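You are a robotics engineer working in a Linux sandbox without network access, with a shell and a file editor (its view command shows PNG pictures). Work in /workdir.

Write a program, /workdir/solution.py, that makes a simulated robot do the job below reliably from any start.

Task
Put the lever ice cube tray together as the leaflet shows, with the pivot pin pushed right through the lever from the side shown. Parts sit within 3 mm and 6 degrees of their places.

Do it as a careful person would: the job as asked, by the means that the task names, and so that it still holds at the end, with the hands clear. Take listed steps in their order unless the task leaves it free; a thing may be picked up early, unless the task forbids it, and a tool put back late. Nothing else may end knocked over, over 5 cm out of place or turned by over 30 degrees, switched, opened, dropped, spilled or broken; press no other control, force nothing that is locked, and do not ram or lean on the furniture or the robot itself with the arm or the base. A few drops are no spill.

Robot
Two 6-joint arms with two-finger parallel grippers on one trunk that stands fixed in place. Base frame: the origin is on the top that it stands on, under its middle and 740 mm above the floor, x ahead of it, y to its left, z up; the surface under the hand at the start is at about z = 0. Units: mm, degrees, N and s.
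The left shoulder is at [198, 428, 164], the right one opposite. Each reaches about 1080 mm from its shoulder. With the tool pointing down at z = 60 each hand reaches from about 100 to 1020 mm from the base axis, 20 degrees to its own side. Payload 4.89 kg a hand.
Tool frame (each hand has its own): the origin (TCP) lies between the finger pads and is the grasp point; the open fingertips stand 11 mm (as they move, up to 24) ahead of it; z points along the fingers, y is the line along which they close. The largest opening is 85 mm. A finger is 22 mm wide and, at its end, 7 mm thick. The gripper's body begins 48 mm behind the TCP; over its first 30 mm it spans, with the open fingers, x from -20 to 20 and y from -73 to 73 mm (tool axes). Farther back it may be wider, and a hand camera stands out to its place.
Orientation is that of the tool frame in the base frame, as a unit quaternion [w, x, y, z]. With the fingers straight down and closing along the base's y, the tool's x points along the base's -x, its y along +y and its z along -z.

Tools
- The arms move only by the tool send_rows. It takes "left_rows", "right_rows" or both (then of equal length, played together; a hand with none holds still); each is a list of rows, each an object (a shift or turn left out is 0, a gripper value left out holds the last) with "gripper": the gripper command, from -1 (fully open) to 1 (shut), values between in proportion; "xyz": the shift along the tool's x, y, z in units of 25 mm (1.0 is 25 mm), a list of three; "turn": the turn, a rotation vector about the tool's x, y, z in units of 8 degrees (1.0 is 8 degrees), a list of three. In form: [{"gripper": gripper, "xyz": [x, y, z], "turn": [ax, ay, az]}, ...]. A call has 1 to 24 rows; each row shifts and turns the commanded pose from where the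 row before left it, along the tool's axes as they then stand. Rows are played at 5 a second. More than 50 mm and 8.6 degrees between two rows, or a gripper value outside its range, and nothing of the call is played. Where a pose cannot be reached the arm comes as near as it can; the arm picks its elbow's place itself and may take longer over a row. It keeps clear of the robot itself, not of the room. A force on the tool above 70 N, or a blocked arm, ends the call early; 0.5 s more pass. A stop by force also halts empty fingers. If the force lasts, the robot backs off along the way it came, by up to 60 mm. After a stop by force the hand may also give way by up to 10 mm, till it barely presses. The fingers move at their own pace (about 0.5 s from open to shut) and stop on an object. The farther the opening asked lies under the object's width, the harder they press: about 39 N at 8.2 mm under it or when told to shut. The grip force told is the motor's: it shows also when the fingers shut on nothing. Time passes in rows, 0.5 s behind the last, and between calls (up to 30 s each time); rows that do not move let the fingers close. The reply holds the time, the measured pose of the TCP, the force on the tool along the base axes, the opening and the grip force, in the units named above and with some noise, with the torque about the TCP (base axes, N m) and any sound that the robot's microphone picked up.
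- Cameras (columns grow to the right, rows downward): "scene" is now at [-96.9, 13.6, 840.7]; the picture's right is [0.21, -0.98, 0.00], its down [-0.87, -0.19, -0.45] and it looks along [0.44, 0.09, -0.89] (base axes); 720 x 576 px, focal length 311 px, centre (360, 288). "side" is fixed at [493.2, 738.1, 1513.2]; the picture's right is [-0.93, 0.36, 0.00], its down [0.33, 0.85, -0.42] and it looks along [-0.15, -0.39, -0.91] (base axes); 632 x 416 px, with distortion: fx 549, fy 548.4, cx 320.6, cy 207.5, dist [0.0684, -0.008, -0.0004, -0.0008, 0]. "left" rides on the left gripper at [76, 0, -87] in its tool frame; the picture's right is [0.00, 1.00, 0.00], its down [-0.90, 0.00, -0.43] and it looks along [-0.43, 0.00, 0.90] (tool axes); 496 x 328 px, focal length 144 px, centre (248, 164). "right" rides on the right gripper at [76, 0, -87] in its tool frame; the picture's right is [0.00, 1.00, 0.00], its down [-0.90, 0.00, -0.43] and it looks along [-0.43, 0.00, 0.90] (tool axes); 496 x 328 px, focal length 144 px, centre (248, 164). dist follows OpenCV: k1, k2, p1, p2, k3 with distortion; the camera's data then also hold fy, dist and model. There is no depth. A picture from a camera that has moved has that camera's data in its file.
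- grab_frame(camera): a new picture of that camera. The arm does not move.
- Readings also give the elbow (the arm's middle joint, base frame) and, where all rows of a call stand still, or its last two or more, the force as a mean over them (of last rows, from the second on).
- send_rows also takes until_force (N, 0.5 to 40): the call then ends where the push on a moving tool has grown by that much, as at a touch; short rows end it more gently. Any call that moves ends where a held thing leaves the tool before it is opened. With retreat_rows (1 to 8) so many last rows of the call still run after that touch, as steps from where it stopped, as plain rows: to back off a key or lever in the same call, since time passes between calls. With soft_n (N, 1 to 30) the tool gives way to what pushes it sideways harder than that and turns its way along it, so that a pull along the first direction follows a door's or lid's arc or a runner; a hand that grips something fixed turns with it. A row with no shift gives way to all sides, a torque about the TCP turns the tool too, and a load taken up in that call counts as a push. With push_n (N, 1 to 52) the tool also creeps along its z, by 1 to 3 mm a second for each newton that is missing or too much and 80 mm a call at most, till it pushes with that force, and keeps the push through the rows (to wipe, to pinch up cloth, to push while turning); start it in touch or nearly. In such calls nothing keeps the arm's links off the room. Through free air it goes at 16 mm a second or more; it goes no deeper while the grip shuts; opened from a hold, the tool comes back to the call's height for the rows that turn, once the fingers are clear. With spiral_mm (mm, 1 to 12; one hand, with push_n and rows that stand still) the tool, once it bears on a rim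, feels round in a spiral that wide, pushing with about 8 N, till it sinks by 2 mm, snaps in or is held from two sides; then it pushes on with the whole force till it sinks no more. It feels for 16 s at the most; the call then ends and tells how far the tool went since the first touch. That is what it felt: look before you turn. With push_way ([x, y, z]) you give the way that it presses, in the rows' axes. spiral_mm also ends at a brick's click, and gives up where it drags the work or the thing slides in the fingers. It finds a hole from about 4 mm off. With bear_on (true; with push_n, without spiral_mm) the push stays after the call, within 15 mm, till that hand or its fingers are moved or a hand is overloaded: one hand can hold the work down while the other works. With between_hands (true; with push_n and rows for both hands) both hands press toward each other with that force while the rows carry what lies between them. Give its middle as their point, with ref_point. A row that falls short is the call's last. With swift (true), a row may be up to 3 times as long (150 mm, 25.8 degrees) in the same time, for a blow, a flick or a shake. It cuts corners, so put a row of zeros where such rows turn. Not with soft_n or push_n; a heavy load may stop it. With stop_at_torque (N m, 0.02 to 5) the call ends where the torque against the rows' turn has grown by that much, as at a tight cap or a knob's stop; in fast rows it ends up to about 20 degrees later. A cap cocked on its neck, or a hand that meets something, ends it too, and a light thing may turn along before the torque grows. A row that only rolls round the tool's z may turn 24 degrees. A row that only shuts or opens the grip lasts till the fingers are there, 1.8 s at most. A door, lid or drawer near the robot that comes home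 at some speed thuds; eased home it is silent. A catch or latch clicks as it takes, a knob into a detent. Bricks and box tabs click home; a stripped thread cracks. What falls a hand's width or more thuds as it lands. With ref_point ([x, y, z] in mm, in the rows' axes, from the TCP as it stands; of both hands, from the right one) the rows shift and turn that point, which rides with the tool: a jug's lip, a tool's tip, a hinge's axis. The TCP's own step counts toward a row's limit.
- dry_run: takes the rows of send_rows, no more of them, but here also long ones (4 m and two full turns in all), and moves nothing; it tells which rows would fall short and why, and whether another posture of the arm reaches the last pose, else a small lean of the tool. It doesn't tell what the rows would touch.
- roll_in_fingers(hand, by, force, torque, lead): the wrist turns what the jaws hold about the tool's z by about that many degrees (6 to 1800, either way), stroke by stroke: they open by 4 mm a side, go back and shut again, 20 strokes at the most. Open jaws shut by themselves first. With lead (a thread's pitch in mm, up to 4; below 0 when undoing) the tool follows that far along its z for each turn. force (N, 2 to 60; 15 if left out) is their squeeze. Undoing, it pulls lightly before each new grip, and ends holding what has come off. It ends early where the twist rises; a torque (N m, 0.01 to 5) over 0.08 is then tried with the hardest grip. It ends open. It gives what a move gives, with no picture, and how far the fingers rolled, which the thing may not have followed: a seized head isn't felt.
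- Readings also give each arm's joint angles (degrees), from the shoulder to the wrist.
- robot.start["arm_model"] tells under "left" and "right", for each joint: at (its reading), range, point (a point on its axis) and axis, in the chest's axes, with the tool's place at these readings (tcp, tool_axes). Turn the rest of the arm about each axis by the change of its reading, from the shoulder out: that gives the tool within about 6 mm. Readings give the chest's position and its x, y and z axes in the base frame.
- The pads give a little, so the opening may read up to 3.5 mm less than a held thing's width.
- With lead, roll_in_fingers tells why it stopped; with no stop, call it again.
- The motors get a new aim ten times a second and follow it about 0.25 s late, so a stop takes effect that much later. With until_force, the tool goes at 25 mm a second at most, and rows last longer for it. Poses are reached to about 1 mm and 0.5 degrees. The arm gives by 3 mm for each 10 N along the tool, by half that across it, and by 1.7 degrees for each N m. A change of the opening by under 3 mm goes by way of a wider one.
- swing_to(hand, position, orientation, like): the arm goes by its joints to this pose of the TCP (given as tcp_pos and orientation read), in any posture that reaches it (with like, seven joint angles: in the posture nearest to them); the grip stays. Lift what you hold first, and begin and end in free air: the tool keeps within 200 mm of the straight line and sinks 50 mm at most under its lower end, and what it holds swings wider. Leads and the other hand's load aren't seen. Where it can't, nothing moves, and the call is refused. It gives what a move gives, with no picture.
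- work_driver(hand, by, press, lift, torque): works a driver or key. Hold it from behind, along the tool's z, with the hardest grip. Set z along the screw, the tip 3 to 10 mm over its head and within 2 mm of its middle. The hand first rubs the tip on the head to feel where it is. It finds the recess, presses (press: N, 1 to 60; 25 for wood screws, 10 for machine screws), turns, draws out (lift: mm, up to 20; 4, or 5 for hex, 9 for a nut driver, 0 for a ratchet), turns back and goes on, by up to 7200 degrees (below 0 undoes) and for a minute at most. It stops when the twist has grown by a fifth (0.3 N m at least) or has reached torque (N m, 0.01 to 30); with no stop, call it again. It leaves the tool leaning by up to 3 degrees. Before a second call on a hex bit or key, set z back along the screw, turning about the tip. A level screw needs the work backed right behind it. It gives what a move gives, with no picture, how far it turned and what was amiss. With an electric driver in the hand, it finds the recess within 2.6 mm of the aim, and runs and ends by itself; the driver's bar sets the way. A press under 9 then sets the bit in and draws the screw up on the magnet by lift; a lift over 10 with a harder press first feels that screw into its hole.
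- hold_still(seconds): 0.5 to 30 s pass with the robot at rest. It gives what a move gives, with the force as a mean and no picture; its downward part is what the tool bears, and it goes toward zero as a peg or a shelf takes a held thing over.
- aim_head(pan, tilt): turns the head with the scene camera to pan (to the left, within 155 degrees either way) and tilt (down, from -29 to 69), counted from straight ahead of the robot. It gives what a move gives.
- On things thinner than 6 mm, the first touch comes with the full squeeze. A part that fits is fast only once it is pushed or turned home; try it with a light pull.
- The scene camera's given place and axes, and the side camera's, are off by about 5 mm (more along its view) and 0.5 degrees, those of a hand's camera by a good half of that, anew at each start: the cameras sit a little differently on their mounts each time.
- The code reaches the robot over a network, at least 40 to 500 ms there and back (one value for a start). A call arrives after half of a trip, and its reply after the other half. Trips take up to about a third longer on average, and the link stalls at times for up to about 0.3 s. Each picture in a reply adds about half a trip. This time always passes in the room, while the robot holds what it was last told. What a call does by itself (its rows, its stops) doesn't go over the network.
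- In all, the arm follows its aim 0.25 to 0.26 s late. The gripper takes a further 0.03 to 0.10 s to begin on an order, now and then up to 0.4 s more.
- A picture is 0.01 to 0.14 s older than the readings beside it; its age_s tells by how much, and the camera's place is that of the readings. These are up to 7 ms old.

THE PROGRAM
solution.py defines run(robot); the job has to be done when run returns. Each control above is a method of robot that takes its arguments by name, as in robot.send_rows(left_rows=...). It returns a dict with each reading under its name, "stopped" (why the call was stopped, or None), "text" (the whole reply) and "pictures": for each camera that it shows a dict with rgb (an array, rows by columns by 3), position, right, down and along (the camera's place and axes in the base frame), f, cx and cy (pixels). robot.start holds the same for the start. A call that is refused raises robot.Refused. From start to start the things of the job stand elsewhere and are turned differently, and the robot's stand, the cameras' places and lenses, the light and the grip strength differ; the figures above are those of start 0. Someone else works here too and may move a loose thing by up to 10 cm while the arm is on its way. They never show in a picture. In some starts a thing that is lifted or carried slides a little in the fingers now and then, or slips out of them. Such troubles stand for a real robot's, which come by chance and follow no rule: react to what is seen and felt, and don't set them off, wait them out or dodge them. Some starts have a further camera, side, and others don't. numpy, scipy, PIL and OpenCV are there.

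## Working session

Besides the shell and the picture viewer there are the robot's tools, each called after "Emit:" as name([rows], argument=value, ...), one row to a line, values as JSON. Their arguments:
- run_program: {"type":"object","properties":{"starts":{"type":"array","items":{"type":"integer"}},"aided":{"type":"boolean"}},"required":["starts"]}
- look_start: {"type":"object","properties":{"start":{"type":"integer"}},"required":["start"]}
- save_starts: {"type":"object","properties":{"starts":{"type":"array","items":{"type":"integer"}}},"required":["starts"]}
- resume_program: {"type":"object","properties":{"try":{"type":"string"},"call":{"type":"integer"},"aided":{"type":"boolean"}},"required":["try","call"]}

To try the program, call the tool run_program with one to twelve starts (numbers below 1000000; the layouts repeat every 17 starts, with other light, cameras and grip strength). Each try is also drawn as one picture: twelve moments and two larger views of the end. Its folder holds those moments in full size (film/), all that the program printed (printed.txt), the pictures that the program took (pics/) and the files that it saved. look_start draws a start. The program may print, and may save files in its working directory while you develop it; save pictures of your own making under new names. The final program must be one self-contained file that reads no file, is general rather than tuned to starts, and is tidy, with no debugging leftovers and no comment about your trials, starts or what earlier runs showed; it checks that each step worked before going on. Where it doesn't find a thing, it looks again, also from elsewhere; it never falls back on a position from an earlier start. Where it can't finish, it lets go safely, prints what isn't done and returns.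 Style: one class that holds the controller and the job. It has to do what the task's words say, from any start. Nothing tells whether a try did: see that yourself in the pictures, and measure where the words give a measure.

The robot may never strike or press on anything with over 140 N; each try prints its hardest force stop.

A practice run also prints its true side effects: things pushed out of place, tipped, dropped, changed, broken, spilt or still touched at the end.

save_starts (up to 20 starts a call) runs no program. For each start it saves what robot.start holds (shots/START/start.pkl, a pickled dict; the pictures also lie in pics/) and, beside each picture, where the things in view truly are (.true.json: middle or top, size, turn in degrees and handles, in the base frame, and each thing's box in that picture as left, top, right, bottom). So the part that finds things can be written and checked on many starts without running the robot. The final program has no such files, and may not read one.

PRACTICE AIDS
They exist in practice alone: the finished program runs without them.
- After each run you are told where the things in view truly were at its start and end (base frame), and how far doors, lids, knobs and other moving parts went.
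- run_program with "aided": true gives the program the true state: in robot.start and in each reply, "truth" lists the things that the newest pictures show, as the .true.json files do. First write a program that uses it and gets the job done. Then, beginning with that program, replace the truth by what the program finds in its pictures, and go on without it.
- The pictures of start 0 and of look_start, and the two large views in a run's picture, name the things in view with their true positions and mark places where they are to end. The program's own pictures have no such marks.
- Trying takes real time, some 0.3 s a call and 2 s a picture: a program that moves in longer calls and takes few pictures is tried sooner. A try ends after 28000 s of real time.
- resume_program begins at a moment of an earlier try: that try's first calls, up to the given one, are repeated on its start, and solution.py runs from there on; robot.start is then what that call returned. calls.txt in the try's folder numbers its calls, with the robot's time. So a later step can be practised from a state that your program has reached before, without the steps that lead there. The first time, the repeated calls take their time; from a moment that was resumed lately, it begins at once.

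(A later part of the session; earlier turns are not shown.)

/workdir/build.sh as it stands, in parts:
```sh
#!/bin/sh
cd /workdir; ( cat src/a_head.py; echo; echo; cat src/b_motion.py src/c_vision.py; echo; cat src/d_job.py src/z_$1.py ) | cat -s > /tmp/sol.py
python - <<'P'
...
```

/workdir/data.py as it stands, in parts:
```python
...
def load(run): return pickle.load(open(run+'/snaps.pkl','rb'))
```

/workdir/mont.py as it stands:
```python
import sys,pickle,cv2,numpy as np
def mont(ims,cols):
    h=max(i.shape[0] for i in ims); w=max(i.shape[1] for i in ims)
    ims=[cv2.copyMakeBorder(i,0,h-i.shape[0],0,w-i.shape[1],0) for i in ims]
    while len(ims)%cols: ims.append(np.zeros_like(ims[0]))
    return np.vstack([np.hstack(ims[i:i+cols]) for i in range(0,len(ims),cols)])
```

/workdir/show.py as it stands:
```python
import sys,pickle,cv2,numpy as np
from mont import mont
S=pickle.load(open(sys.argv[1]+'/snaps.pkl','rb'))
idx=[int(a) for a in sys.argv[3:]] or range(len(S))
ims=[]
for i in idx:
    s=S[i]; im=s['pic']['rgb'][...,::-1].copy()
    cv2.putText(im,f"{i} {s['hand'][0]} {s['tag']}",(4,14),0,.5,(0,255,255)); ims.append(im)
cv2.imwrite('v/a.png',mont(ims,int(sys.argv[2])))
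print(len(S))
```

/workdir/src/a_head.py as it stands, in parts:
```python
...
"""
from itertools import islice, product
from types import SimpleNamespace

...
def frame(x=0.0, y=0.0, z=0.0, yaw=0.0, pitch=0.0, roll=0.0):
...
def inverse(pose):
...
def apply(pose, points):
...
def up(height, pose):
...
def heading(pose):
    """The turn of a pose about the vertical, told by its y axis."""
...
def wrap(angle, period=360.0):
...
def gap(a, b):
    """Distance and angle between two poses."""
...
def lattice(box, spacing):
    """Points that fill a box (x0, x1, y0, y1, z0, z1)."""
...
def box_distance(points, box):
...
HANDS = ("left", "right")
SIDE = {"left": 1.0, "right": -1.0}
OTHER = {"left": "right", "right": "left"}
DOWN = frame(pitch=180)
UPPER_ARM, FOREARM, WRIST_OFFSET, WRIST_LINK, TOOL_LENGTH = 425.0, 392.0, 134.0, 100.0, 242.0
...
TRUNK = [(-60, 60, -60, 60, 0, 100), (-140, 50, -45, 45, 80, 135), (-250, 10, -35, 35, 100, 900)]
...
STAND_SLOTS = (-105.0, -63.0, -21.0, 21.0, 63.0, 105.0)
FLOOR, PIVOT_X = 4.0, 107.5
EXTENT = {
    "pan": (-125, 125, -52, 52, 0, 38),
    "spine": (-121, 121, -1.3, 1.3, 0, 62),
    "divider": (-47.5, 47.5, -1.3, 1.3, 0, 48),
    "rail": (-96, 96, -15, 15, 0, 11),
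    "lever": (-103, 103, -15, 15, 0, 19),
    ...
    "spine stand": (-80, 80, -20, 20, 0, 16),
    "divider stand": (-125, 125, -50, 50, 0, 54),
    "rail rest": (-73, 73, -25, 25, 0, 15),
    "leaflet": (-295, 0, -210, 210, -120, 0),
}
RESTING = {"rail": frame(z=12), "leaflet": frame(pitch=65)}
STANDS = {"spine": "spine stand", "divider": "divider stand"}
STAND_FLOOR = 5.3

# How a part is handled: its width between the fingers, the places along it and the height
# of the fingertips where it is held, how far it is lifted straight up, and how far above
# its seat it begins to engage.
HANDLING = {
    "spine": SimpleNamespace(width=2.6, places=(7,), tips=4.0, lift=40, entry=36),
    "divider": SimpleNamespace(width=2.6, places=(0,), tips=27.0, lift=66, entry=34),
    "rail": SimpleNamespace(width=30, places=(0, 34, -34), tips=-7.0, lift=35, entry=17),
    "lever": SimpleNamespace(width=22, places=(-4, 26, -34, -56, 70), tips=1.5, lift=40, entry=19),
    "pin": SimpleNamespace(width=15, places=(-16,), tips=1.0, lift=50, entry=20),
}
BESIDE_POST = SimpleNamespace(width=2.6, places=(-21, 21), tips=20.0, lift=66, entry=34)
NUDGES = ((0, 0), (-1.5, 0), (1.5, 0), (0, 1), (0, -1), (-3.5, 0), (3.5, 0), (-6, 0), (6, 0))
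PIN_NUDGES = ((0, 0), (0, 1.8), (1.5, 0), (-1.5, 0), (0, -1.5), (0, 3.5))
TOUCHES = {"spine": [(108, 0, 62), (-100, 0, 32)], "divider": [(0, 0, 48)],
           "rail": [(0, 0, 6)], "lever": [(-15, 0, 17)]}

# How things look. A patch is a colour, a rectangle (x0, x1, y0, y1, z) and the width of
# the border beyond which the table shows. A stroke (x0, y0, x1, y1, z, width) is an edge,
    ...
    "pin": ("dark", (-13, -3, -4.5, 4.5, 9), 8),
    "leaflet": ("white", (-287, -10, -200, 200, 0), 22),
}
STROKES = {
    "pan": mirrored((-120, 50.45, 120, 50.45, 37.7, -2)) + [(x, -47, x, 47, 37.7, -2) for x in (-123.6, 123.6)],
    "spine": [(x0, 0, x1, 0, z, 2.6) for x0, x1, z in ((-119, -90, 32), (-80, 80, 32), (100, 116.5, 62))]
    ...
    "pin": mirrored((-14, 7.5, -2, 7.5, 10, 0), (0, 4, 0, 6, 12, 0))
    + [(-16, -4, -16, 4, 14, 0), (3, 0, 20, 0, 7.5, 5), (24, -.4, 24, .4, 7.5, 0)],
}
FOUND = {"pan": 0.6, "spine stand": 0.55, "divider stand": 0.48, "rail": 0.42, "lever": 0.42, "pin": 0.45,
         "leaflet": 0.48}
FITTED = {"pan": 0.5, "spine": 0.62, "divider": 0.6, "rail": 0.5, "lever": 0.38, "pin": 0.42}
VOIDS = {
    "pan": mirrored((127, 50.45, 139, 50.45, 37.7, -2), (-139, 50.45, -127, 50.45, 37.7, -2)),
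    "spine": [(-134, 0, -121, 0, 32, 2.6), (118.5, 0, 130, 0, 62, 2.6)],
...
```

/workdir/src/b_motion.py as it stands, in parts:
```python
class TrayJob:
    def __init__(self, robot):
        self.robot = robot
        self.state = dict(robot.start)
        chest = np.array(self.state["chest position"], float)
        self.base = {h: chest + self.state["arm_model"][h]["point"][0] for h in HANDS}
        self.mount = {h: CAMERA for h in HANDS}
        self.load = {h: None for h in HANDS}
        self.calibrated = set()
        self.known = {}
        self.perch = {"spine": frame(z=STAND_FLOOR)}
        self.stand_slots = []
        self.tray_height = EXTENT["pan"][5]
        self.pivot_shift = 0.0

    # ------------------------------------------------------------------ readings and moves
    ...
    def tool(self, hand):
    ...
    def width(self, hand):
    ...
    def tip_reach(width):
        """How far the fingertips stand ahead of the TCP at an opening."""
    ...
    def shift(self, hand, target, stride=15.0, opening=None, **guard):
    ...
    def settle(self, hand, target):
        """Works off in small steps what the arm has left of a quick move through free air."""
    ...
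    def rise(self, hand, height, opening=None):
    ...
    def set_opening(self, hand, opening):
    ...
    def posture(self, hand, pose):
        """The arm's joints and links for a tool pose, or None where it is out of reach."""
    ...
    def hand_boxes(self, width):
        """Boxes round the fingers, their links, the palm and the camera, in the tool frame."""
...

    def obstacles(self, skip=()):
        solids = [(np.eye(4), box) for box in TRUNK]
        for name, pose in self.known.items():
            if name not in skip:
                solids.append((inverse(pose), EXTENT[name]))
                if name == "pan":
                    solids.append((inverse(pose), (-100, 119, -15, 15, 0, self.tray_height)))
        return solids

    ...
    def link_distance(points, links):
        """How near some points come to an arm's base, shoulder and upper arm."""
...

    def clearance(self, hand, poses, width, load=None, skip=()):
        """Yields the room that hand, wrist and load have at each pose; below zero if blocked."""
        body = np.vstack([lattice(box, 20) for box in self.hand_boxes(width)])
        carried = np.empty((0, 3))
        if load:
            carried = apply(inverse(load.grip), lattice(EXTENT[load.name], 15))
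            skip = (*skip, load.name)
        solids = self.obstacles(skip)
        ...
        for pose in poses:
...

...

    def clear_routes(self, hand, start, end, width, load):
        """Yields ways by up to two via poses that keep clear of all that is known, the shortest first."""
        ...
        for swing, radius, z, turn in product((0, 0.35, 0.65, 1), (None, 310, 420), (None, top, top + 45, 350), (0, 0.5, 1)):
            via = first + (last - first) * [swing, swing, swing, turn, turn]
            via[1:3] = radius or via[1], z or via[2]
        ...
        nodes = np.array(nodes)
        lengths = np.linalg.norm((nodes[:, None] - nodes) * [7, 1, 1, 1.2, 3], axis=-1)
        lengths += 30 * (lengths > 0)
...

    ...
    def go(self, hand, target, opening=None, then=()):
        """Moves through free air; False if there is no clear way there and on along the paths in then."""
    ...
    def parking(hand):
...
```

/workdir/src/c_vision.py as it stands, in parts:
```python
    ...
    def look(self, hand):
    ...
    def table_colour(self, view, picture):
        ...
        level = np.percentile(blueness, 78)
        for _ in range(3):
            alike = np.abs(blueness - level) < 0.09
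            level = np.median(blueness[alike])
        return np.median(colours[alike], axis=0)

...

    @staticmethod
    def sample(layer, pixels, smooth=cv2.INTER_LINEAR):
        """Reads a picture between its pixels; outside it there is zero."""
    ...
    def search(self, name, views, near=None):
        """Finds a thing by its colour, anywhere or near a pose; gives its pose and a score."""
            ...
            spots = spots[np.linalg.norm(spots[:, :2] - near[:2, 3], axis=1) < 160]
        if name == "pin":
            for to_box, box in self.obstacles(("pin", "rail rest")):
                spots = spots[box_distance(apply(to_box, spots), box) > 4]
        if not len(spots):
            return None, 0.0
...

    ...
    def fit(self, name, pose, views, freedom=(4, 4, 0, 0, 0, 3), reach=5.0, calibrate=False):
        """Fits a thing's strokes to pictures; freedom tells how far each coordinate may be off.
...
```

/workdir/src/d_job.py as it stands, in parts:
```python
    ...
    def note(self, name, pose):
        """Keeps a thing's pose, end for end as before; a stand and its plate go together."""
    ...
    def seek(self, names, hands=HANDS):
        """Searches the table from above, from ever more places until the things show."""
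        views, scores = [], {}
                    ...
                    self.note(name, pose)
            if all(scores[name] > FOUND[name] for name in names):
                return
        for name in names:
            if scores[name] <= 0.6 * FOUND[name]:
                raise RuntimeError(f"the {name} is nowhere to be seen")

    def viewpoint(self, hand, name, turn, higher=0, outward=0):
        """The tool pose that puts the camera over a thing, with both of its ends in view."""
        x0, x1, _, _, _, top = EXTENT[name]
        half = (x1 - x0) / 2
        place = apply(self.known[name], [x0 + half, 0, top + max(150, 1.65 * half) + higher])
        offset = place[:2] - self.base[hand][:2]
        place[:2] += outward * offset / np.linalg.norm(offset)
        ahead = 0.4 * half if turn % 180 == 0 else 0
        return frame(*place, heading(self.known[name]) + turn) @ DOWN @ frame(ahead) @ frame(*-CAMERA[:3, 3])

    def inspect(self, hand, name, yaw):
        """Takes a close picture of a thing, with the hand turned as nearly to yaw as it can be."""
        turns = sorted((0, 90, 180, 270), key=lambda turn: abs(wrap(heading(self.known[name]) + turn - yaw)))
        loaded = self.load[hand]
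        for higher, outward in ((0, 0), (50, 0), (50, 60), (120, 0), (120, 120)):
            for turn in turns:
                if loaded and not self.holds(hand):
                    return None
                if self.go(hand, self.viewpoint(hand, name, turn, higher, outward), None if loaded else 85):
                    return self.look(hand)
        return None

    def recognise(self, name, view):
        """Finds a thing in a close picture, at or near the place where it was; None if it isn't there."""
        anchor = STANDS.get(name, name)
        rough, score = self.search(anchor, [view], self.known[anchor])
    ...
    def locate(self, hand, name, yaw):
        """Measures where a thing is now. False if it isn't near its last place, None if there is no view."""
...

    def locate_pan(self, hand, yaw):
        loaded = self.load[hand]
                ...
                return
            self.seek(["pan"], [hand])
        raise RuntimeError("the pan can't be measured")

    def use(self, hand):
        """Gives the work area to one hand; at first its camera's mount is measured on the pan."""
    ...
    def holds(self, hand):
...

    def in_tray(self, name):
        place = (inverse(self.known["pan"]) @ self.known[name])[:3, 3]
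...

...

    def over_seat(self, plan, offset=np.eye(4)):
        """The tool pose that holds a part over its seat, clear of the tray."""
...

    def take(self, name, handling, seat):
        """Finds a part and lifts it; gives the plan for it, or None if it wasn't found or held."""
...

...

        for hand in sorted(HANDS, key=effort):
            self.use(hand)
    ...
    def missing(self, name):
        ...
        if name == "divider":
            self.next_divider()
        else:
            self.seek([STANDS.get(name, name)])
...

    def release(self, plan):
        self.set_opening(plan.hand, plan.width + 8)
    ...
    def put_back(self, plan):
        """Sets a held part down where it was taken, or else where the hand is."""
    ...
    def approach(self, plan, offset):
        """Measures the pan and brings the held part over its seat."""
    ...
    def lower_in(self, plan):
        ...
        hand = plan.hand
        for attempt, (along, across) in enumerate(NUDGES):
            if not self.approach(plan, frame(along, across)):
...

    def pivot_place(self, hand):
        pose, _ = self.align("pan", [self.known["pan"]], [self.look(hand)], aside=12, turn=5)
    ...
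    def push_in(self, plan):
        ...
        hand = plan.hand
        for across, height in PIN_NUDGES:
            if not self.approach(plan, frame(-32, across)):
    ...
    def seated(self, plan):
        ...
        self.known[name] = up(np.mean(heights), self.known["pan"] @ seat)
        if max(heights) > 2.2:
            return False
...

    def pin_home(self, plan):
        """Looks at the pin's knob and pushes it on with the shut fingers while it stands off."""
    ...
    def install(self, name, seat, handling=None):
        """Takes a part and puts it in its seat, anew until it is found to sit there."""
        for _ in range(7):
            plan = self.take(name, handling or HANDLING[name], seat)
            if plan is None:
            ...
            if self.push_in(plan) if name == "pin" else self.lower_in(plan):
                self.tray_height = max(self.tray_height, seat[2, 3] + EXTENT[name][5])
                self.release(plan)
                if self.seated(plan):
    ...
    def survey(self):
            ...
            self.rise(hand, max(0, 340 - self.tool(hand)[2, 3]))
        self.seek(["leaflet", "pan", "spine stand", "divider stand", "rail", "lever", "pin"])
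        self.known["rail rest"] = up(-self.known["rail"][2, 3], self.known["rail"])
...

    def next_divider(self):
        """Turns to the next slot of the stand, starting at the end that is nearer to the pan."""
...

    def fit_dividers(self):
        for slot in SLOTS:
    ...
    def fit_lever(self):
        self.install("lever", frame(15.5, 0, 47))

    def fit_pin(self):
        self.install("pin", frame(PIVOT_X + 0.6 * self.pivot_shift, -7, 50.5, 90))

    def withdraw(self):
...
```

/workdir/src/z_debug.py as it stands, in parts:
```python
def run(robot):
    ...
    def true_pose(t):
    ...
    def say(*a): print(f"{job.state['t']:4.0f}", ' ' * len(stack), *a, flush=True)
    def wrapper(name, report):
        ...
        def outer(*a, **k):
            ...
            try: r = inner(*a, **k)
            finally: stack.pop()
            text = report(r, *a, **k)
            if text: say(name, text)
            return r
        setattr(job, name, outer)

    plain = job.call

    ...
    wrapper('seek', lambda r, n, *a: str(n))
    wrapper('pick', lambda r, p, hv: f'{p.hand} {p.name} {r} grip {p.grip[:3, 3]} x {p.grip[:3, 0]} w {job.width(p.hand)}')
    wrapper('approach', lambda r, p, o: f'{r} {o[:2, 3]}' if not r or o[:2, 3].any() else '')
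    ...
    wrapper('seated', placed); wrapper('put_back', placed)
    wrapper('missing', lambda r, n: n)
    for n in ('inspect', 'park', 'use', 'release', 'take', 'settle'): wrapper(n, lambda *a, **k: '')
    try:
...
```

```bash
cd /workdir && cat > drops.py <<'E'
import pickle,glob,sys,numpy as np
for run in sorted(glob.glob('/workdir/runs/'+sys.argv[1]+'_*')):
    try: L=pickle.load(open(run+'/log.pkl','rb'))
    except Exception: continue
    prev=None;shut={}
    for c in L:
        r=c['reply'] if isinstance(c,dict) else None
        if not r or 't' not in r: continue
        for h in ('left','right'):
            rows=c['args'].get(h+'_rows') or []
            g=[x['gripper'] for x in rows if 'gripper' in x]
            if g: shut[h]=(r['t'],np.array(r[h+'_tcp_pos'])) if g[-1]>0.99 and r[h+'_width']>1.5 else None
            elif shut.get(h) and prev and r[h+'_width']<prev[h+'_width']-1.4:
                print(run[-11:],c.get('tag'),h,'w',prev[h+'_width'],r[h+'_width'],'dt',round(prev['t']-shut[h][0],1),round(r['t']-shut[h][0],1),'moved',np.round(np.array(r[h+'_tcp_pos'])-shut[h][1]),(r['stopped'] or '')[:60]); shut[h]=None
        prev=r
E
python drops.py '0*'; grep -h INHAND runs/015*/log.txt
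```

```text
013_start18 divider lift left w 2.3 0.0 dt 0.0 1.9 moved [ 0. -1. 46.] stopped in row 7 (left hand): the held thing left the tool; 
013_start29 divider lift left w 2.3 0.2 dt 0.0 2.2 moved [-2. -1. 52.] stopped in row 7 (left hand): the held thing left the tool; 
013_start29 divider lift left w 2.3 0.1 dt 0.0 1.9 moved [-0.  1. 44.] stopped in row 7 (left hand): the held thing left the tool; 
013_start30 lever lift right w 22.2 0.0 dt 0.0 1.7 moved [ 0. -0. 40.] 
015_start10 take/pick left w 2.3 0.4 dt 0.0 2.2 moved [-2. -1. 66.] 
015_start11 take/pick left w 2.7 0.0 dt 0.0 2.5 moved [-0.  1. 66.] 
 486      INHAND lever [-1.8  0.2  0.3] tilt 1
 515      INHAND lever [1.5 0.5 0.3] tilt 0
 568      INHAND lever [1.2 0.2 1.5] tilt 5
 594      INHAND lever [ 1.5 -0.1 -7.6] tilt 0
 361      INHAND divider [-1.7 -0.1 -5. ] tilt 0
```

```bash
cd /workdir && grep -n "#3[4-9]\|#4[0-5]" runs/015_start11/log.txt | head -3; python show.py runs/015_start10 3 29 30 36 37 42 43 && cp v/a.png v/b.png && python - <<'E'
import pickle,cv2,numpy as np
ims=[]
for run,i in (('015_start10',29),('015_start10',42),('015_start11',25),('015_start11',37)):
    s=pickle.load(open(f'/workdir/runs/{run}/snaps.pkl','rb'))[i]
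    ims.append(cv2.resize(s['pic']['rgb'][20:180,148:348,::-1],None,fx=3.5,fy=3.5,interpolation=cv2.INTER_CUBIC))
    print([ (t['centre'],t['yaw'],t['tilt'],t['foot_top_z'],t['size']) for t in s['truth'] if t['name']=='divider' and t['tilt']>3])
cv2.imwrite('/workdir/v/a.png',np.vstack([np.hstack(ims[:2]),np.hstack(ims[2:])]))
E
```

```text
58: 423    align divider 0.59 err [  8.8 138.3 -11.7] -4.4 tilt 90 #34
61: 425    align divider 0.56 err [  3.8  95.6 -11.7] -4.2 tilt 90 #35
64: 428    align divider 0.59 err [  2.1  54.2 -11.7] -4.3 tilt 90 #36
51
[([350.0, 432.0, 29.0], -119.0, 6, [5.0, 53.0], [3.0, 95.0, 48.0]), ([338.0, 412.0, 26.0], -119.0, 68, [16.0, 36.0], [3.0, 95.0, 48.0])]
[([339.0, 414.0, 18.0], -120.0, 90, [17.0, 20.0], [3.0, 95.0, 48.0])]
[([433.0, 263.0, 29.0], -119.0, 6, [5.0, 53.0], [3.0, 95.0, 48.0]), ([418.0, 237.0, 18.0], 61.0, 90, [17.0, 20.0], [3.0, 95.0, 48.0])]
[([419.0, 239.0, 18.0], 66.0, 90, [17.0, 20.0], [3.0, 95.0, 48.0])]
```

View /workdir/v/a.png

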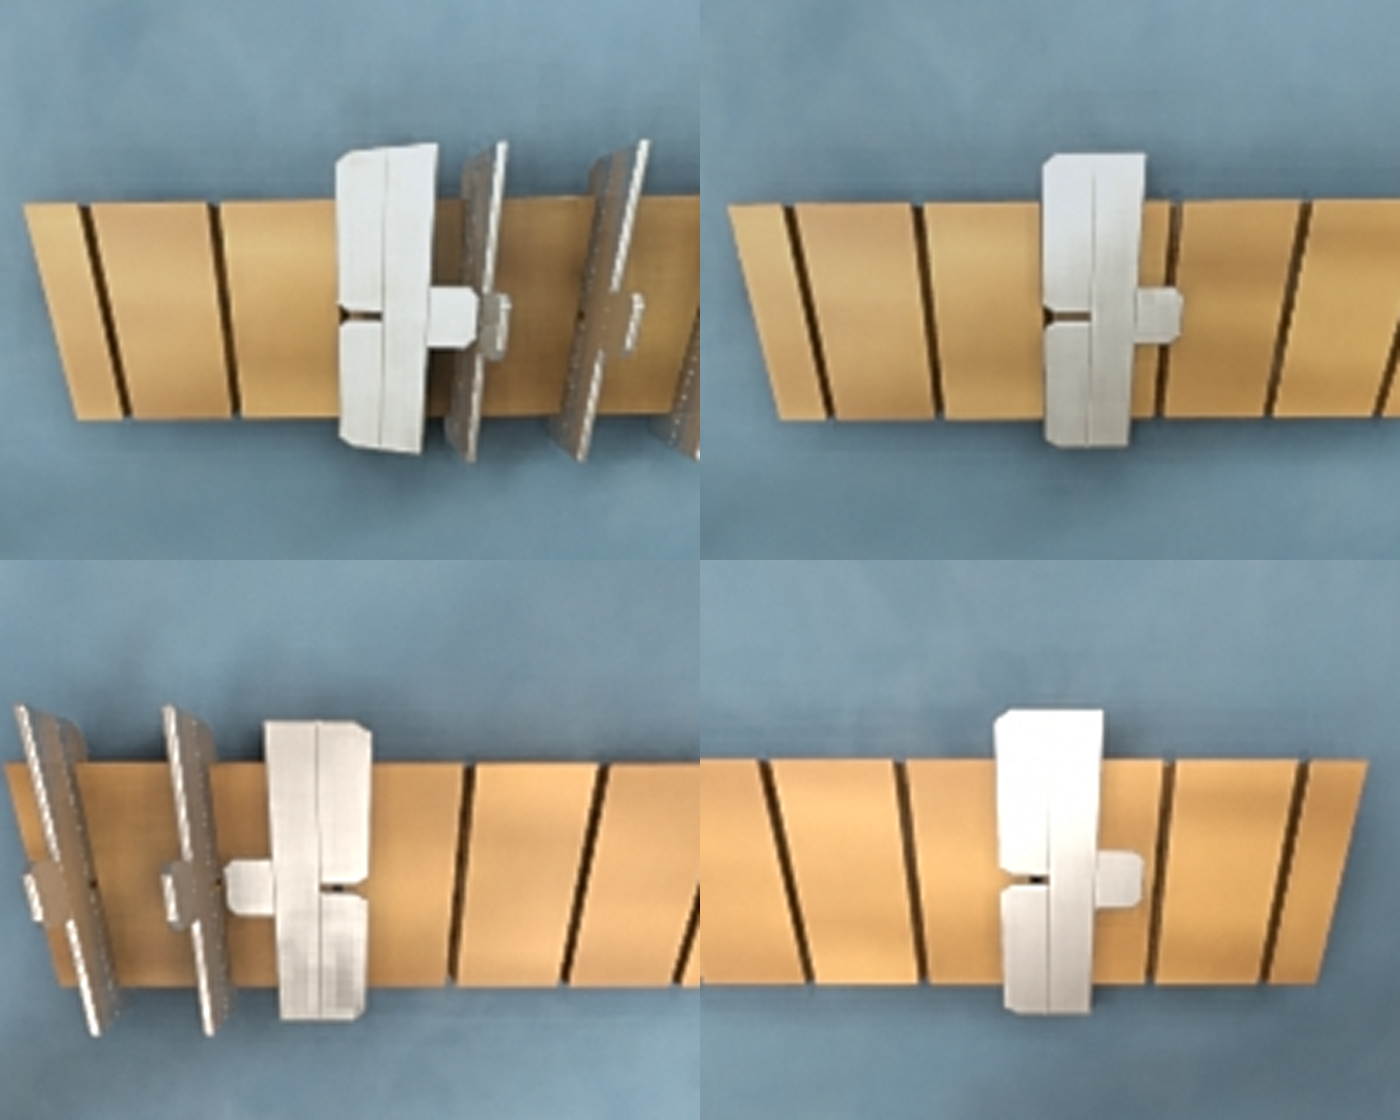

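```bash
cd /workdir && cp -r src src_v1 && python - <<'E'
def edit(p,*pairs):
    s=open(p).read()
    for a,b in pairs:
        if isinstance(a,tuple):
            i=s.index(a[0]); k=s.index(a[1],i) if a[1] else len(s); s=s[:i]+b+s[k:]
        else:
            assert s.count(a)==1,(a,s.count(a)); s=s.replace(a,b)
    open(p,'w').write(s)

edit('src/a_head.py',
('''    "divider stand": (-125, 125, -50, 50, 0, 54),
''','''    "divider stand": (-125, 125, -35, 35, 0, 17),
'''),
('''    "leaflet": (-295, 0, -210, 210, -120, 0),
}
RESTING = {"rail": frame(z=12), "leaflet": frame(pitch=65)}
''','''    "leaflet": (-295, 0, -210, 210, -120, 0),
    "fallen spine": (-121, 121, -16, 16, -1.3, 1.3),
    "fallen divider": (-47.5, 47.5, -16, 16, -1.3, 1.3),
}
ABOVE_RIM = {"spine": (99, 118, -2, 2, 0, 66), "divider": (-87, 87, -9, 9, 0, 52), "rail": (-96, 96, -15, 15, 0, 47),
             "lever": (-88, 119, -11, 11, 0, 66), "pin": (100, 115, -24, 18, 0, 66)}
STOCK = (-108, 108, -50, 50, 0, 54)
OUTLINE = frame(z=16, roll=90)
RESTING = {"rail": frame(z=12), "leaflet": frame(pitch=65), "fallen spine": frame(z=10), "fallen divider": frame(z=14)}
'''),
(("# How a part is handled","PIN_NUDGES"),'''# How a part is handled: its width between the fingers, the places along it and the height
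# of the fingertips where it is held, how far it is lifted straight up, how far above its
# seat it begins to engage, and how far above it the hand may stop when the part is in.
# A fallen plate is held by the edges of its tab or post, with the hand aslant.
Handling = namedtuple("Handling", "width places tips lift entry proud")
HANDLING = {
    "spine": Handling(2.6, (7,), 4.0, 40, 36, 5),
    "divider": Handling(2.6, (0,), 27.0, 66, 34, 9),
    "rail": Handling(30, (0, 34, -34), -7.0, 35, 17, 5),
    "lever": Handling(22, (-4, 26, -34, -56, 70), 1.5, 40, 19, 4),
    "pin": Handling(15, (-16,), 1.0, 50, 20, 0),
}
BESIDE_POST = Handling(2.6, (-21, 21), 20.0, 66, 34, 9)
FALLEN = {"spine": Handling(18, (108,), 43.0, 70, 36, 6), "divider": Handling(18, (0,), 40.0, 70, 34, 6)}
NUDGES = ((0, 0), (-1.5, 0), (1.5, 0), (0, 1.2), (0, -1.2), (-3.5, 0), (3.5, 0), (-6, 0), (6, 0))
LEVER_NUDGES = ((-2, 0), (-4.5, 0), (-2, 1.2), (-2, -1.2), (-4.5, 1.2), (-4.5, -1.2), (-7, 0))
'''),
("from itertools import islice, product\n","from collections import namedtuple\nfrom itertools import islice, product\n"),
('''    "leaflet": ("white", (-287, -10, -200, 200, 0), 22),
''','''    "leaflet": ("white", (-287, -10, -200, 200, 0), 22),
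    "fallen spine": ("grey", (-116, 116, -12, 12, 0), 10),
    "fallen divider": ("grey", (-44, 44, -12, 12, 0), 10),
'''),
('''    + [(-16, -4, -16, 4, 14, 0), (3, 0, 20, 0, 7.5, 5), (24, -.4, 24, .4, 7.5, 0)],
''','''    + [(-16, -4, -16, 4, 14, 0), (3, 0, 20, 0, 7.5, 5), (24, -.4, 24, .4, 7.5, 0)],
    "fallen spine": [(*ends, 0, 0) for ends in (
        (-115, -16, 0, -16), (0, -16, 115, -16), (-117, 16, 0, 16), (0, 16, 97, 16), (-119.6, -10, -119.6, 15),
        (119.6, -10, 119.6, 15), (99, 18, 99, 42), (117.1, 18, 117.1, 42), (102, 46, 114, 46))],
    "fallen divider": [(side * x0, y0, side * x1, y1, 0, 0) for side in (1, -1) for x0, y0, x1, y1 in (
        (5, -16, 43, -16), (11, 16, 46, 16), (47.3, -11, 47.5, 15), (9, 18, 9, 28), (0, 32, 6, 32))],
'''),
(("FOUND = {","VOIDS"),'''FOUND = {"pan": 0.6, "spine stand": 0.55, "divider stand": 0.48, "rail": 0.42, "lever": 0.42, "pin": 0.45,
         "leaflet": 0.48, "fallen spine": 0.45, "fallen divider": 0.42}
FITTED = {"pan": 0.5, "spine": 0.62, "divider": 0.68, "rail": 0.5, "lever": 0.38, "pin": 0.42,
          "fallen spine": 0.5, "fallen divider": 0.55}
'''))

edit('src/b_motion.py',
('''        self.stand_slots = []
        self.tray_height = EXTENT["pan"][5]
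        self.pivot_shift = 0.0
''','''        self.contents = {"pan": set(), "divider stand": {STOCK}}
        self.tray_height = EXTENT["pan"][5]
        self.leads = {name: self.places(name) for name in HANDLING}
'''),
(("    def obstacles(","    @staticmethod\n    def link_distance"),'''    def obstacles(self, skip=()):
        """Each known solid as its name, the way into its frame and its box."""
        return [("trunk", np.eye(4), box) for box in TRUNK] + [
            (name, inverse(pose), box) for name, pose in self.known.items() if name not in skip
            for box in (EXTENT[name], *self.contents.get(name, ()))]

'''),
(("    def clearance(","    def clear_routes"),'''    def clearance(self, hand, poses, width, load=None, skip=(), beside=()):
        """Yields the room that hand, wrist and load have at each pose; below zero if blocked.

        The things in skip don't count, and those in beside don't count for the fingers.
        """
        body = np.vstack([lattice(box, 20) for box in self.hand_boxes(width)])
        points = body
        if load:
            points = np.vstack([body, apply(inverse(load.grip), lattice(EXTENT[load.name], 15))])
            skip = (*skip, load.name)
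        bulk = (points[:, 2] < -46) | (np.arange(len(points)) >= len(body))
        solids = self.obstacles(skip)
        neighbour = self.posture(OTHER[hand], self.parking(OTHER[hand])[0]).links
        for pose in poses:
            arm = self.posture(hand, pose)
            if arm is None:
                yield -np.inf
                continue
            at, wrist = apply(pose, points), arm.links[4:]
            room = min(arm.room, at[bulk, 2].min(), wrist[:, 2].min() - 60, self.link_distance(wrist, neighbour) - 60,
                       self.link_distance(at, neighbour), self.link_distance(at, arm.links) + 8)
            for name, to_box, box in solids:
                room = min(room, box_distance(apply(to_box, at[bulk] if name in beside else at), box).min(),
                           box_distance(apply(to_box, wrist), box).min() - 60)
            if load:
                room = min(room, self.link_distance(at[len(body):], arm.links))
            yield room

    def polar(self, hand, pose):
        """A tool pose as bearing and distance from the arm's base, height, twist and two leans."""
        offset = pose[:2, 3] - self.base[hand][:2]
        bearing, radius = np.degrees(np.arctan2(offset[1], offset[0])), np.hypot(*offset)
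        yaw, bank, lean = Rotation.from_matrix((pose @ DOWN)[:3, :3]).as_euler("ZXY", degrees=True)
        slant = np.degrees(np.arcsin(min(1, WRIST_OFFSET / radius)))
        arm = self.posture(hand, pose)
        rolled = SIDE[hand] * ((arm.roll if arm else 0) + slant)
        return np.array([bearing, radius, pose[2, 3], rolled + wrap(yaw - bearing - rolled), bank, lean])

    def arc(self, hand, first, last, stride):
        """Evenly spaced poses on the way between two polar poses."""
        change = last - first
        length = np.linalg.norm([np.radians(change[0]) * max(first[1], last[1]), change[1], change[2]])
        turn = np.hypot(abs(change[0] + change[3]) + abs(change[4]), change[5])
        count = int(max(1, np.ceil(length / stride), np.ceil(turn / 7.5)))
        bearing, radius, z, twist, bank, lean = np.linspace(first, last, count + 1)[1:].T
        poses = np.tile(np.eye(4), (count, 1, 1))
        poses[:, :3, :3] = Rotation.from_euler("ZXY", np.c_[bearing + twist, bank, lean], degrees=True).as_matrix()
        poses[:, :3, 3] = np.c_[radius * np.cos(np.radians(bearing)), radius * np.sin(np.radians(bearing)), z]
        poses[:, :2, 3] += self.base[hand][:2]
        return list(poses @ DOWN)

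'''),
("[swing, swing, swing, turn, turn]","[swing, swing, swing, turn, turn, turn]"),
("[7, 1, 1, 1.2, 3]","[7, 1, 1, 1.2, 3, 3]"))

edit('src/c_vision.py',
('''        if name == "pin":
            for to_box, box in self.obstacles(("pin", "rail rest")):
                spots = spots[box_distance(apply(to_box, spots), box) > 4]
''','''        for other, to_box, box in self.obstacles(("pin", "rail rest")):
            if name == "pin" or name.startswith("fallen") and other in ("pan", "leaflet", "trunk"):
                spots = spots[box_distance(apply(to_box, spots), box) > 4]
'''))

edit('src/d_job.py',
('''        """Searches the table from above, from ever more places until the things show."""''',
 '''        """Searches the table from above, from ever more places; gives the things that didn't show."""'''),
('''            if all(scores[name] > FOUND[name] for name in names):
                return
        for name in names:
            if scores[name] <= 0.6 * FOUND[name]:
                raise RuntimeError(f"the {name} is nowhere to be seen")
''','''            if all(scores[name] > FOUND[name] for name in names):
                break
        return [name for name in names if scores[name] <= 0.6 * FOUND[name]]

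    def require(self, names, hands=HANDS):
        for name in self.seek(names, hands):
            raise RuntimeError(f"the {name} is nowhere to be seen")

    def places(self, name):
        """Supposes, each time it is asked, the next place where a part may be."""
        stand = STANDS.get(name)
        while True:
            if name == "divider":
                offset = (inverse(self.known[stand]) @ self.known["pan"])[0, 3]
                for slot in sorted(STAND_SLOTS, key=lambda x: abs(x - offset)):
                    self.perch[name] = frame(slot, 0, STAND_FLOOR, 90)
                    self.note(stand, self.known[stand])
                    yield
                self.contents[stand].clear()
            else:
                yield
            if stand:
                fallen = "fallen " + name
                self.known[name] = self.known[stand] @ RESTING[fallen] @ inverse(OUTLINE)
                yield
                if not self.seek([fallen]):
                    self.known[name] = self.known.pop(fallen) @ inverse(OUTLINE)
                    yield
                self.known.pop(fallen, None)
            self.require([stand or name])
'''),
('''        for _ in range(3):
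            before = self.known[name]
''','''        if self.has_fallen(name):
            return self.locate_fallen(hand, name)
        for _ in range(3):
            before = self.known[name]
'''),
('''    def locate_pan(self, hand, yaw):''','''    def has_fallen(self, name):
        return self.known[name][2, 2] < 0.8

    def locate_fallen(self, hand, name):
        """Measures a fallen plate from several sides, since it may rest aslant on something."""
        fallen, guess = "fallen " + name, self.known[name] @ OUTLINE
        guess = frame(*guess[:2, 3], 0, heading(guess)) @ RESTING[fallen]
        for _ in range(3):
            self.known[fallen] = guess
            view = self.inspect(hand, fallen, heading(self.tool(hand)))
            before = self.known.pop(fallen)
            if view is None:
                return None
            guess, score = self.search(fallen, [view], before)
            if score < 0.7 * FOUND[fallen]:
                return False
            if gap(guess, before)[0] < 25:
                break
        views, middle = [view], self.tool(hand)
        for x, y in ((0, 60), (0, -60), (45, 0)):
            if self.go(hand, middle @ frame(x, y)):
                views.append(self.look(hand))
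        pose, share = self.fit_outline(fallen, guess, views)
        if share > FITTED[fallen]:
            self.known[name] = pose @ inverse(OUTLINE)
        return share > FITTED[fallen]

    def fit_outline(self, fallen, guess, views):
        """Fits a fallen plate either way round and either side up; one that lies level is set on its support."""
        flips = (0, 180) if fallen == "fallen spine" else (0,)
        starts = [up(z, guess) @ frame(yaw=yaw, pitch=flip, roll=tilt)
                  for yaw, flip, tilt, z in product((0, 180), flips, (0, 25, -25), (-7, 6))]
        fits = sorted((self.fit(fallen, start, views, (6, 6, 8, 15, 8, 5), 6.0) for start in starts),
                      key=lambda found: -found[1])
        pose, share = self.fit(fallen, fits[0][0], views, (6, 6, 8, 15, 8, 5), 3.0)
        for support in (0, EXTENT[STANDS[fallen.split()[1]]][5]):
            if abs(pose[2, 2]) > 0.997 and abs(pose[2, 3] - support - 2) < 4:
                level = frame(*pose[:2, 3], support + 1.3, heading(pose), 0 if pose[2, 2] > 0 else 180)
                pose = self.fit(fallen, level, views, reach=2.0)[0]
        return pose, share

    def locate_pan(self, hand, yaw):'''),
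('''            self.seek(["pan"], [hand])''','''            self.require(["pan"], [hand])'''),
(("    def in_tray(","    def over_seat"),'''    def in_tray(self, pose):
        place = (inverse(self.known["pan"]) @ pose)[:3, 3]
        return abs(place[0]) < 125 and abs(place[1]) < 45

    def grips(self, name, handling, pose):
        """Yields the tool poses that may hold a part, in its frame, each with its awkwardness."""
        back = frame(z=-self.tip_reach(handling.width))
        if pose[2, 2] < 0.8:
            side = np.sign(pose[2, 1])
            for slant, flip in product((45, 38, 52, 30, 110, 125), (0, 180)):
                corner = frame(handling.places[0], -1.3 * side, handling.tips, 90 * side, slant)
                yield corner @ frame(11 if slant < 90 else -11, yaw=flip) @ DOWN @ back, 8 * abs(slant - 45)
            return
        for lean, place, flip in product((0, 10, -10, 20, -20, 30, -30, 40, -40), handling.places, (0, 180)):
            tips = max(handling.tips, 1.0 - pose[2, 3]) + 11 * abs(np.sin(np.radians(lean)))
            cost = 15 * abs(lean) + 4 * abs(abs(place) - abs(handling.places[0]))
            yield frame(place, 0, tips, 0, lean) @ frame(yaw=flip) @ DOWN @ back, cost

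    def plans(self, hand, name, handling, seat, pose=None):
        """Yields the ways in which a hand can take a part to a seat in the tray's frame, the handiest first."""
        pose, pan, options = self.known[name] if pose is None else pose, self.known["pan"], []
        final = self.in_tray(pan @ seat)
        if pose[2, 2] < 0.8:
            handling = FALLEN[name]
            if final and abs(pose[2, 1]) < 0.9999:
                return
        seats = [seat, seat @ frame(yaw=180)] if final and name in ("divider", "rail") else [seat]
        for (grip, cost), seat in product(self.grips(name, handling, pose), seats):
            stations = pose @ grip, pan @ seat @ grip, self.tool(hand)
            arms = [self.posture(hand, at) for at in stations]
            overhangs = final and name == "pin" and grip[0, 2] < -0.1
            if not overhangs and all(arm and arm.room > 8 and at[2, 2] < -0.48 for arm, at in zip(arms[:2], stations)):
                rolls = [arm.roll if arm else 0 for arm in arms]
                cost += 0.5 * abs(rolls[1] - rolls[0]) + 0.2 * abs(rolls[2] - rolls[0])
                options.append(SimpleNamespace(hand=hand, name=name, grip=grip, seat=seat, origin=pose, cost=cost,
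                                               **handling._asdict()))
        under = (STANDS.get(name), "rail rest", "pan" if self.in_tray(pose) else None)
        dead_ends = 0
        for needed, plan in product((2.5, -6), sorted(options, key=lambda option: option.cost)):
            grasp, seated = pose @ plan.grip, pan @ plan.seat @ plan.grip
            openings = [plan.width + play for play in (24, 14, 8) if needed < min(
                self.clearance(hand, [grasp, up(30, grasp)], plan.width + play, None, (name,), under))]
            if not openings or next(self.clearance(hand, [seated], plan.width + 8, None, (name,),
                                                   ("pan",) if final else ())) < 4:
                continue
            lifted = up(plan.lift, grasp)
            carry = next(self.clear_routes(hand, lifted, self.over_seat(plan), plan.width, plan), None)
            if carry:
                plan.opening, plan.legs = openings[0], ([grasp], [lifted], carry, [seated])
                yield plan
            else:
                dead_ends += 1
                if dead_ends == 4:
                    return

'''),
(("        for hand in sorted(HANDS, key=effort):","    def release("),'''        hands = sorted(HANDS, key=effort)
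        for hand in hands:
            self.use(hand)
            yaw = heading(self.known[name] @ first[hand].grip if first[hand] else self.tool(hand))
            found = self.in_tray(self.known[name]) or self.locate(hand, name, yaw)
            if found is False:
                next(self.leads[name])
                return None
            plan = found and self.reach_for(self.plans(hand, name, handling, seat))
            if plan:
                return plan if self.pick(plan) else None
        if name in STANDS and not self.has_fallen(name):
            if name == "spine":
                self.known["pan"] = self.known["pan"] @ frame(yaw=180)
            self.require([STANDS[name]])
        elif not any(self.lay_aside(hand, name, handling, seat) for hand in hands):
            next(self.leads[name])
        return None

    def reach_for(self, plans):
        """Brings the open hand over a part by the first plan that the arm can follow, and gives that plan."""
        for plan in islice(plans, 14):
            grasp = plan.origin @ plan.grip
            top = max(apply(plan.origin, lattice(EXTENT[plan.name], 999))[:, 2].max(),
                      self.tray_height * self.in_tray(plan.origin))
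            for height in (40, 80):
                hover = up(top + height - grasp[2, 3], grasp)
                if self.go(plan.hand, hover, plan.opening, plan.legs):
                    self.settle(plan.hand, hover)
                    return plan
        return None

    def free_spots(self, name, handling, seat):
        """Yields clear places on the table from which a hand could take a part to its seat, the nearest first."""
        now = self.known[name]
        rest = frame(z=1.3, roll=90 * np.sign(now[2, 1])) if self.has_fallen(name) else np.eye(4)
        yaw = np.degrees(np.arctan2(now[1, 0], now[0, 0]))
        places = [(x, y, turn) for x, y, _ in lattice((180, 540, -480, 480, 0, 0), 60) for turn in range(-135, 181, 45)]
        places.sort(key=lambda place: np.linalg.norm(place[:2] - now[:2, 3]) + abs(place[2]))
        solids = self.obstacles((name,))
        for x, y, turn in places:
            spot = frame(x, y, 0, yaw + turn) @ rest
            points = apply(spot, lattice(EXTENT[name], 20))
            if all(box_distance(apply(to_box, points), box).min() > 35 for _, to_box, box in solids):
                if any(next(self.plans(hand, name, handling, seat, spot), None) for hand in HANDS):
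                    yield spot

    def lay_aside(self, hand, name, handling, seat):
        """Moves a part that can't go straight to its seat to a better place on the table."""
        self.use(hand)
        if self.in_tray(self.known[name]) or self.locate(hand, name, heading(self.tool(hand))):
            for spot in islice(self.free_spots(name, handling, seat), 8):
                plan = self.reach_for(self.plans(hand, name, handling, inverse(self.known["pan"]) @ spot))
                if plan:
                    if self.pick(plan):
                        self.known[name] = plan.origin = spot
                        self.put_back(plan)
                    return True
        return False

    def pick(self, plan):
        """Goes down on a part, shuts the fingers and lifts it; tells whether it is held."""
        hand, grasp, hover = plan.hand, plan.origin @ plan.grip, self.tool(plan.hand)
        self.shift(hand, up(-3 * self.has_fallen(plan.name), grasp), 5, until_force=8)
        if (self.tool(hand) - grasp)[2, 3] < 4 + 6 * self.has_fallen(plan.name):
            self.set_opening(hand, 0)
            error = (inverse(grasp) @ self.tool(hand))[:3, 3]
            plan.grip = plan.grip @ frame(error[0], 0, error[2])
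            self.load[hand] = plan
            if self.holds(hand) and self.width(hand) < plan.width + 2.5:
                self.rise(hand, plan.lift)
                if self.holds(hand):
                    return True
            self.load[hand] = None
            self.set_opening(hand, plan.opening)
        self.shift(hand, up(max(0, (hover - self.tool(hand))[2, 3]), self.tool(hand)))
        return False

    def slide(self, hand, distances):
        """Moves a hand gently along the tray, through some distances from where it is."""
        start, ahead = self.tool(hand), self.known["pan"][:3, 0]
        for distance in distances:
            self.shift(hand, frame(*distance * ahead) @ start, 1.5, until_force=8)

'''),
(("        for attempt, (along, across) in enumerate(NUDGES):","    def pivot_place"),'''        for attempt, (along, across) in enumerate(LEVER_NUDGES if plan.name == "lever" else NUDGES):
            if not self.approach(plan, frame(along, across)):
                return False
            aim = self.known["pan"] @ plan.seat @ frame(along, across) @ plan.grip
            self.shift(hand, up(plan.entry + 18, aim), 10)
            self.settle(hand, up(plan.entry + 18, aim))
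            self.shift(hand, up(-5, aim), 4, until_force=8)
            proud = (self.tool(hand) - aim)[2, 3]
            if not self.holds(hand):
                return True
            if -3.5 < proud < (plan.proud if attempt < 2 else 14.5):
                if plan.name == "lever":
                    self.rise(hand, 1)
                    self.slide(hand, (5.5, 4.3))
                return True
            self.rise(hand, (self.over_seat(plan) - self.tool(hand))[2, 3])
        return False

'''),
(("        if max(heights) > 2.2:","    def pin_home"),'''        return max(heights) < 2.2

'''),
('''        for _ in range(7):
            plan = self.take''','''        for _ in range(16):
            plan = self.take'''),
('''                self.tray_height = max(self.tray_height, seat[2, 3] + EXTENT[name][5])
''','''                self.contents["pan"].add(ABOVE_RIM[name])
                self.tray_height = max(self.tray_height, ABOVE_RIM[name][5])
'''),
('''        """Takes a part and puts it in its seat, anew until it is found to sit there."""
''','''        """Takes a part and puts it in its seat, anew until it is found to sit there."""
        next(self.leads[name])
'''),
('''        self.seek(["leaflet", "pan",''','''        self.require(["leaflet", "pan",'''),
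(("    def next_divider(","    def fit_dividers"),''),
("            self.next_divider()\n",""),
('''frame(15.5, 0, 47))''','''LEVER_SEAT)'''),
('''        self.install("pin", frame(PIVOT_X + 0.6 * self.pivot_shift, -7, 50.5, 90))
''','''        """Once the pin is home, a light pull on the lever draws it snug in its holes."""
        self.install("pin", frame(PIVOT_X + 0.5, -7, 50.5, 90))
        self.known["lever"] = self.known["pan"] @ LEVER_SEAT
        plan = self.take("lever", HANDLING["lever"]._replace(lift=0), LEVER_SEAT)
        if plan:
            self.slide(plan.hand, (-3.5,))
            self.release(plan)
'''))
edit('src/a_head.py',("FLOOR, PIVOT_X = 4.0, 107.5\n","FLOOR, PIVOT_X = 4.0, 107.5\nLEVER_SEAT = frame(15.5, 0, 47)\n"))
edit('src/z_debug.py',
("lambda r, p, hv:","lambda r, p:"),
("    wrapper('missing', lambda r, n: n)\n","""    wrapper('lay_aside', lambda r, h, n, *a: f'{h} {n} {r} {job.known[n][:3, 3]}')
    wrapper('locate_fallen', lambda r, h, n: f'{n} {r} {job.known[n][:3, 3]} x {job.known[n][:3, 0] * 10} z {job.known[n][:3, 2] * 10} ' + str([(t['centre'], t['yaw'], t['tilt']) for t in last['truth'] or [] if true_pose(t)[0] == n and t['tilt'] > 10]))
    wrapper('fit_outline', lambda r, *a: f'{r[1]:.2f} #{len(snaps) - 1}')
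"""),
("""    finally:
        say('cpu'""","""    finally:
        r = robot.grab_frame(camera='scene')
        T = {true_pose(t)[0]: t for t in r.get('truth') or []}
        if 'pan' in T:
            P = job.known['pan']; c = np.array(T['pan']['centre'])
            say('END', [(n, ((t['centre'] - c) @ P[:3, :3]).round(1).tolist(), round(wrap(t['yaw'] - T['pan']['yaw'], 180)), t['tilt']) for n, t in T.items() if n in ('spine', 'rail', 'lever', 'pin')])
        say('cpu'"""))
E
./build.sh debug; cat mock.py
```

```text
1372 solution.py
import sys,pickle,time,glob,json,traceback,inspect as ins
from data import *
exec(''.join(open(f'src/{n}.py').read() for n in('a_head','b_motion','c_vision','d_job')))
np.set_printoptions(precision=1,suppress=True,linewidth=190)
class Robot:
    class Refused(Exception): pass
    def dry_run(self,**k): return {'text':''}
class Mock(TrayJob):
    def call(self,control,**k):
        if control!='send_rows': return {}
        fn=[f.function for f in ins.stack(0)]
        for h in HANDS:
            rows=k.get(h+'_rows')
            if not rows: continue
            T=self.tool(h)
            for r in rows:
                step=np.array(list(np.array(r.get('xyz',[0,0,0]))*25)+list(np.array(r.get('turn',[0,0,0]))*8))
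                assert np.linalg.norm(step[:3])<=50 and np.linalg.norm(step[3:])<=8.6,(fn[:5],step)
                T=T@nudge(step); self.state['t']+=.2
                if 'gripper' in r:
                    w=42.5*(1-r['gripper'])
                    if 'pick' in fn and w==0: w=self.cur.width
                    self.state[h+'_width']=w
            self.state['t']+=.8
            if 'until_force' in k and 'feel' in fn: T=up(7,T)
            if 'until_force' in k and 'lower_in' in fn: T=up(3,T)
            x,y,z,w=Rotation.from_matrix(T[:3,:3]).as_quat()
            self.state[h+'_tcp_pos']=T[:3,3]; self.state[h+'_orientation']=[w,x,y,z]
        return {'stopped':None}
    def pick(self,p,hv):
        self.cur=p; self.notes.append(f"{p.hand[0]}{p.name[:3]}{'' if abs(p.grip[2,0])<.01 else round(np.degrees(np.arcsin(p.grip[2,0])))}"); r=super().pick(p,hv); self.W[p.name]=None; return r
    def look(self,h): return SimpleNamespace(hand=h)
    def search(self,n,v,near=None): return (self.W[n] if self.W.get(n) is not None else self.known[n]),.9
    def align(self,n,g,v,*a,**k): return (self.W[n] if self.W.get(n) is not None and n!='divider' and n!='pan' else g[0]),.9
    def fit(self,n,p,*a,**k): return p,.9
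    def go(self,h,T,*a,**k):
        r=super().go(h,T,*a,**k)
        if not r: self.fails.append(ins.stack(0)[1].function[:4])
        return r
def world(run):
    T={}
    for s in load(run)[:10]:
        for n,L in truths(s).items(): T.setdefault(n,L[0])
    return T
if __name__=='__main__':
  from collections import Counter
  seen=set()
  for run in RUNS:
    n=int(run.split('start')[1])%17
    if n in seen or (len(sys.argv)>1 and str(n) not in sys.argv[1:]): continue
    seen.add(n); r=Robot(); r.start=pickle.load(open(f'shots/{n}/start.pkl','rb'))
    j=Mock(r); j.W=world(run); j.notes=[]; j.fails=[]; t=time.time()
    try: j.run()
    except Exception: traceback.print_exc()
    print(n,f"sim {j.state['t']:.0f} cpu {time.time()-t:.0f}",' '.join(j.notes),dict(Counter(j.fails)),flush=True)
```

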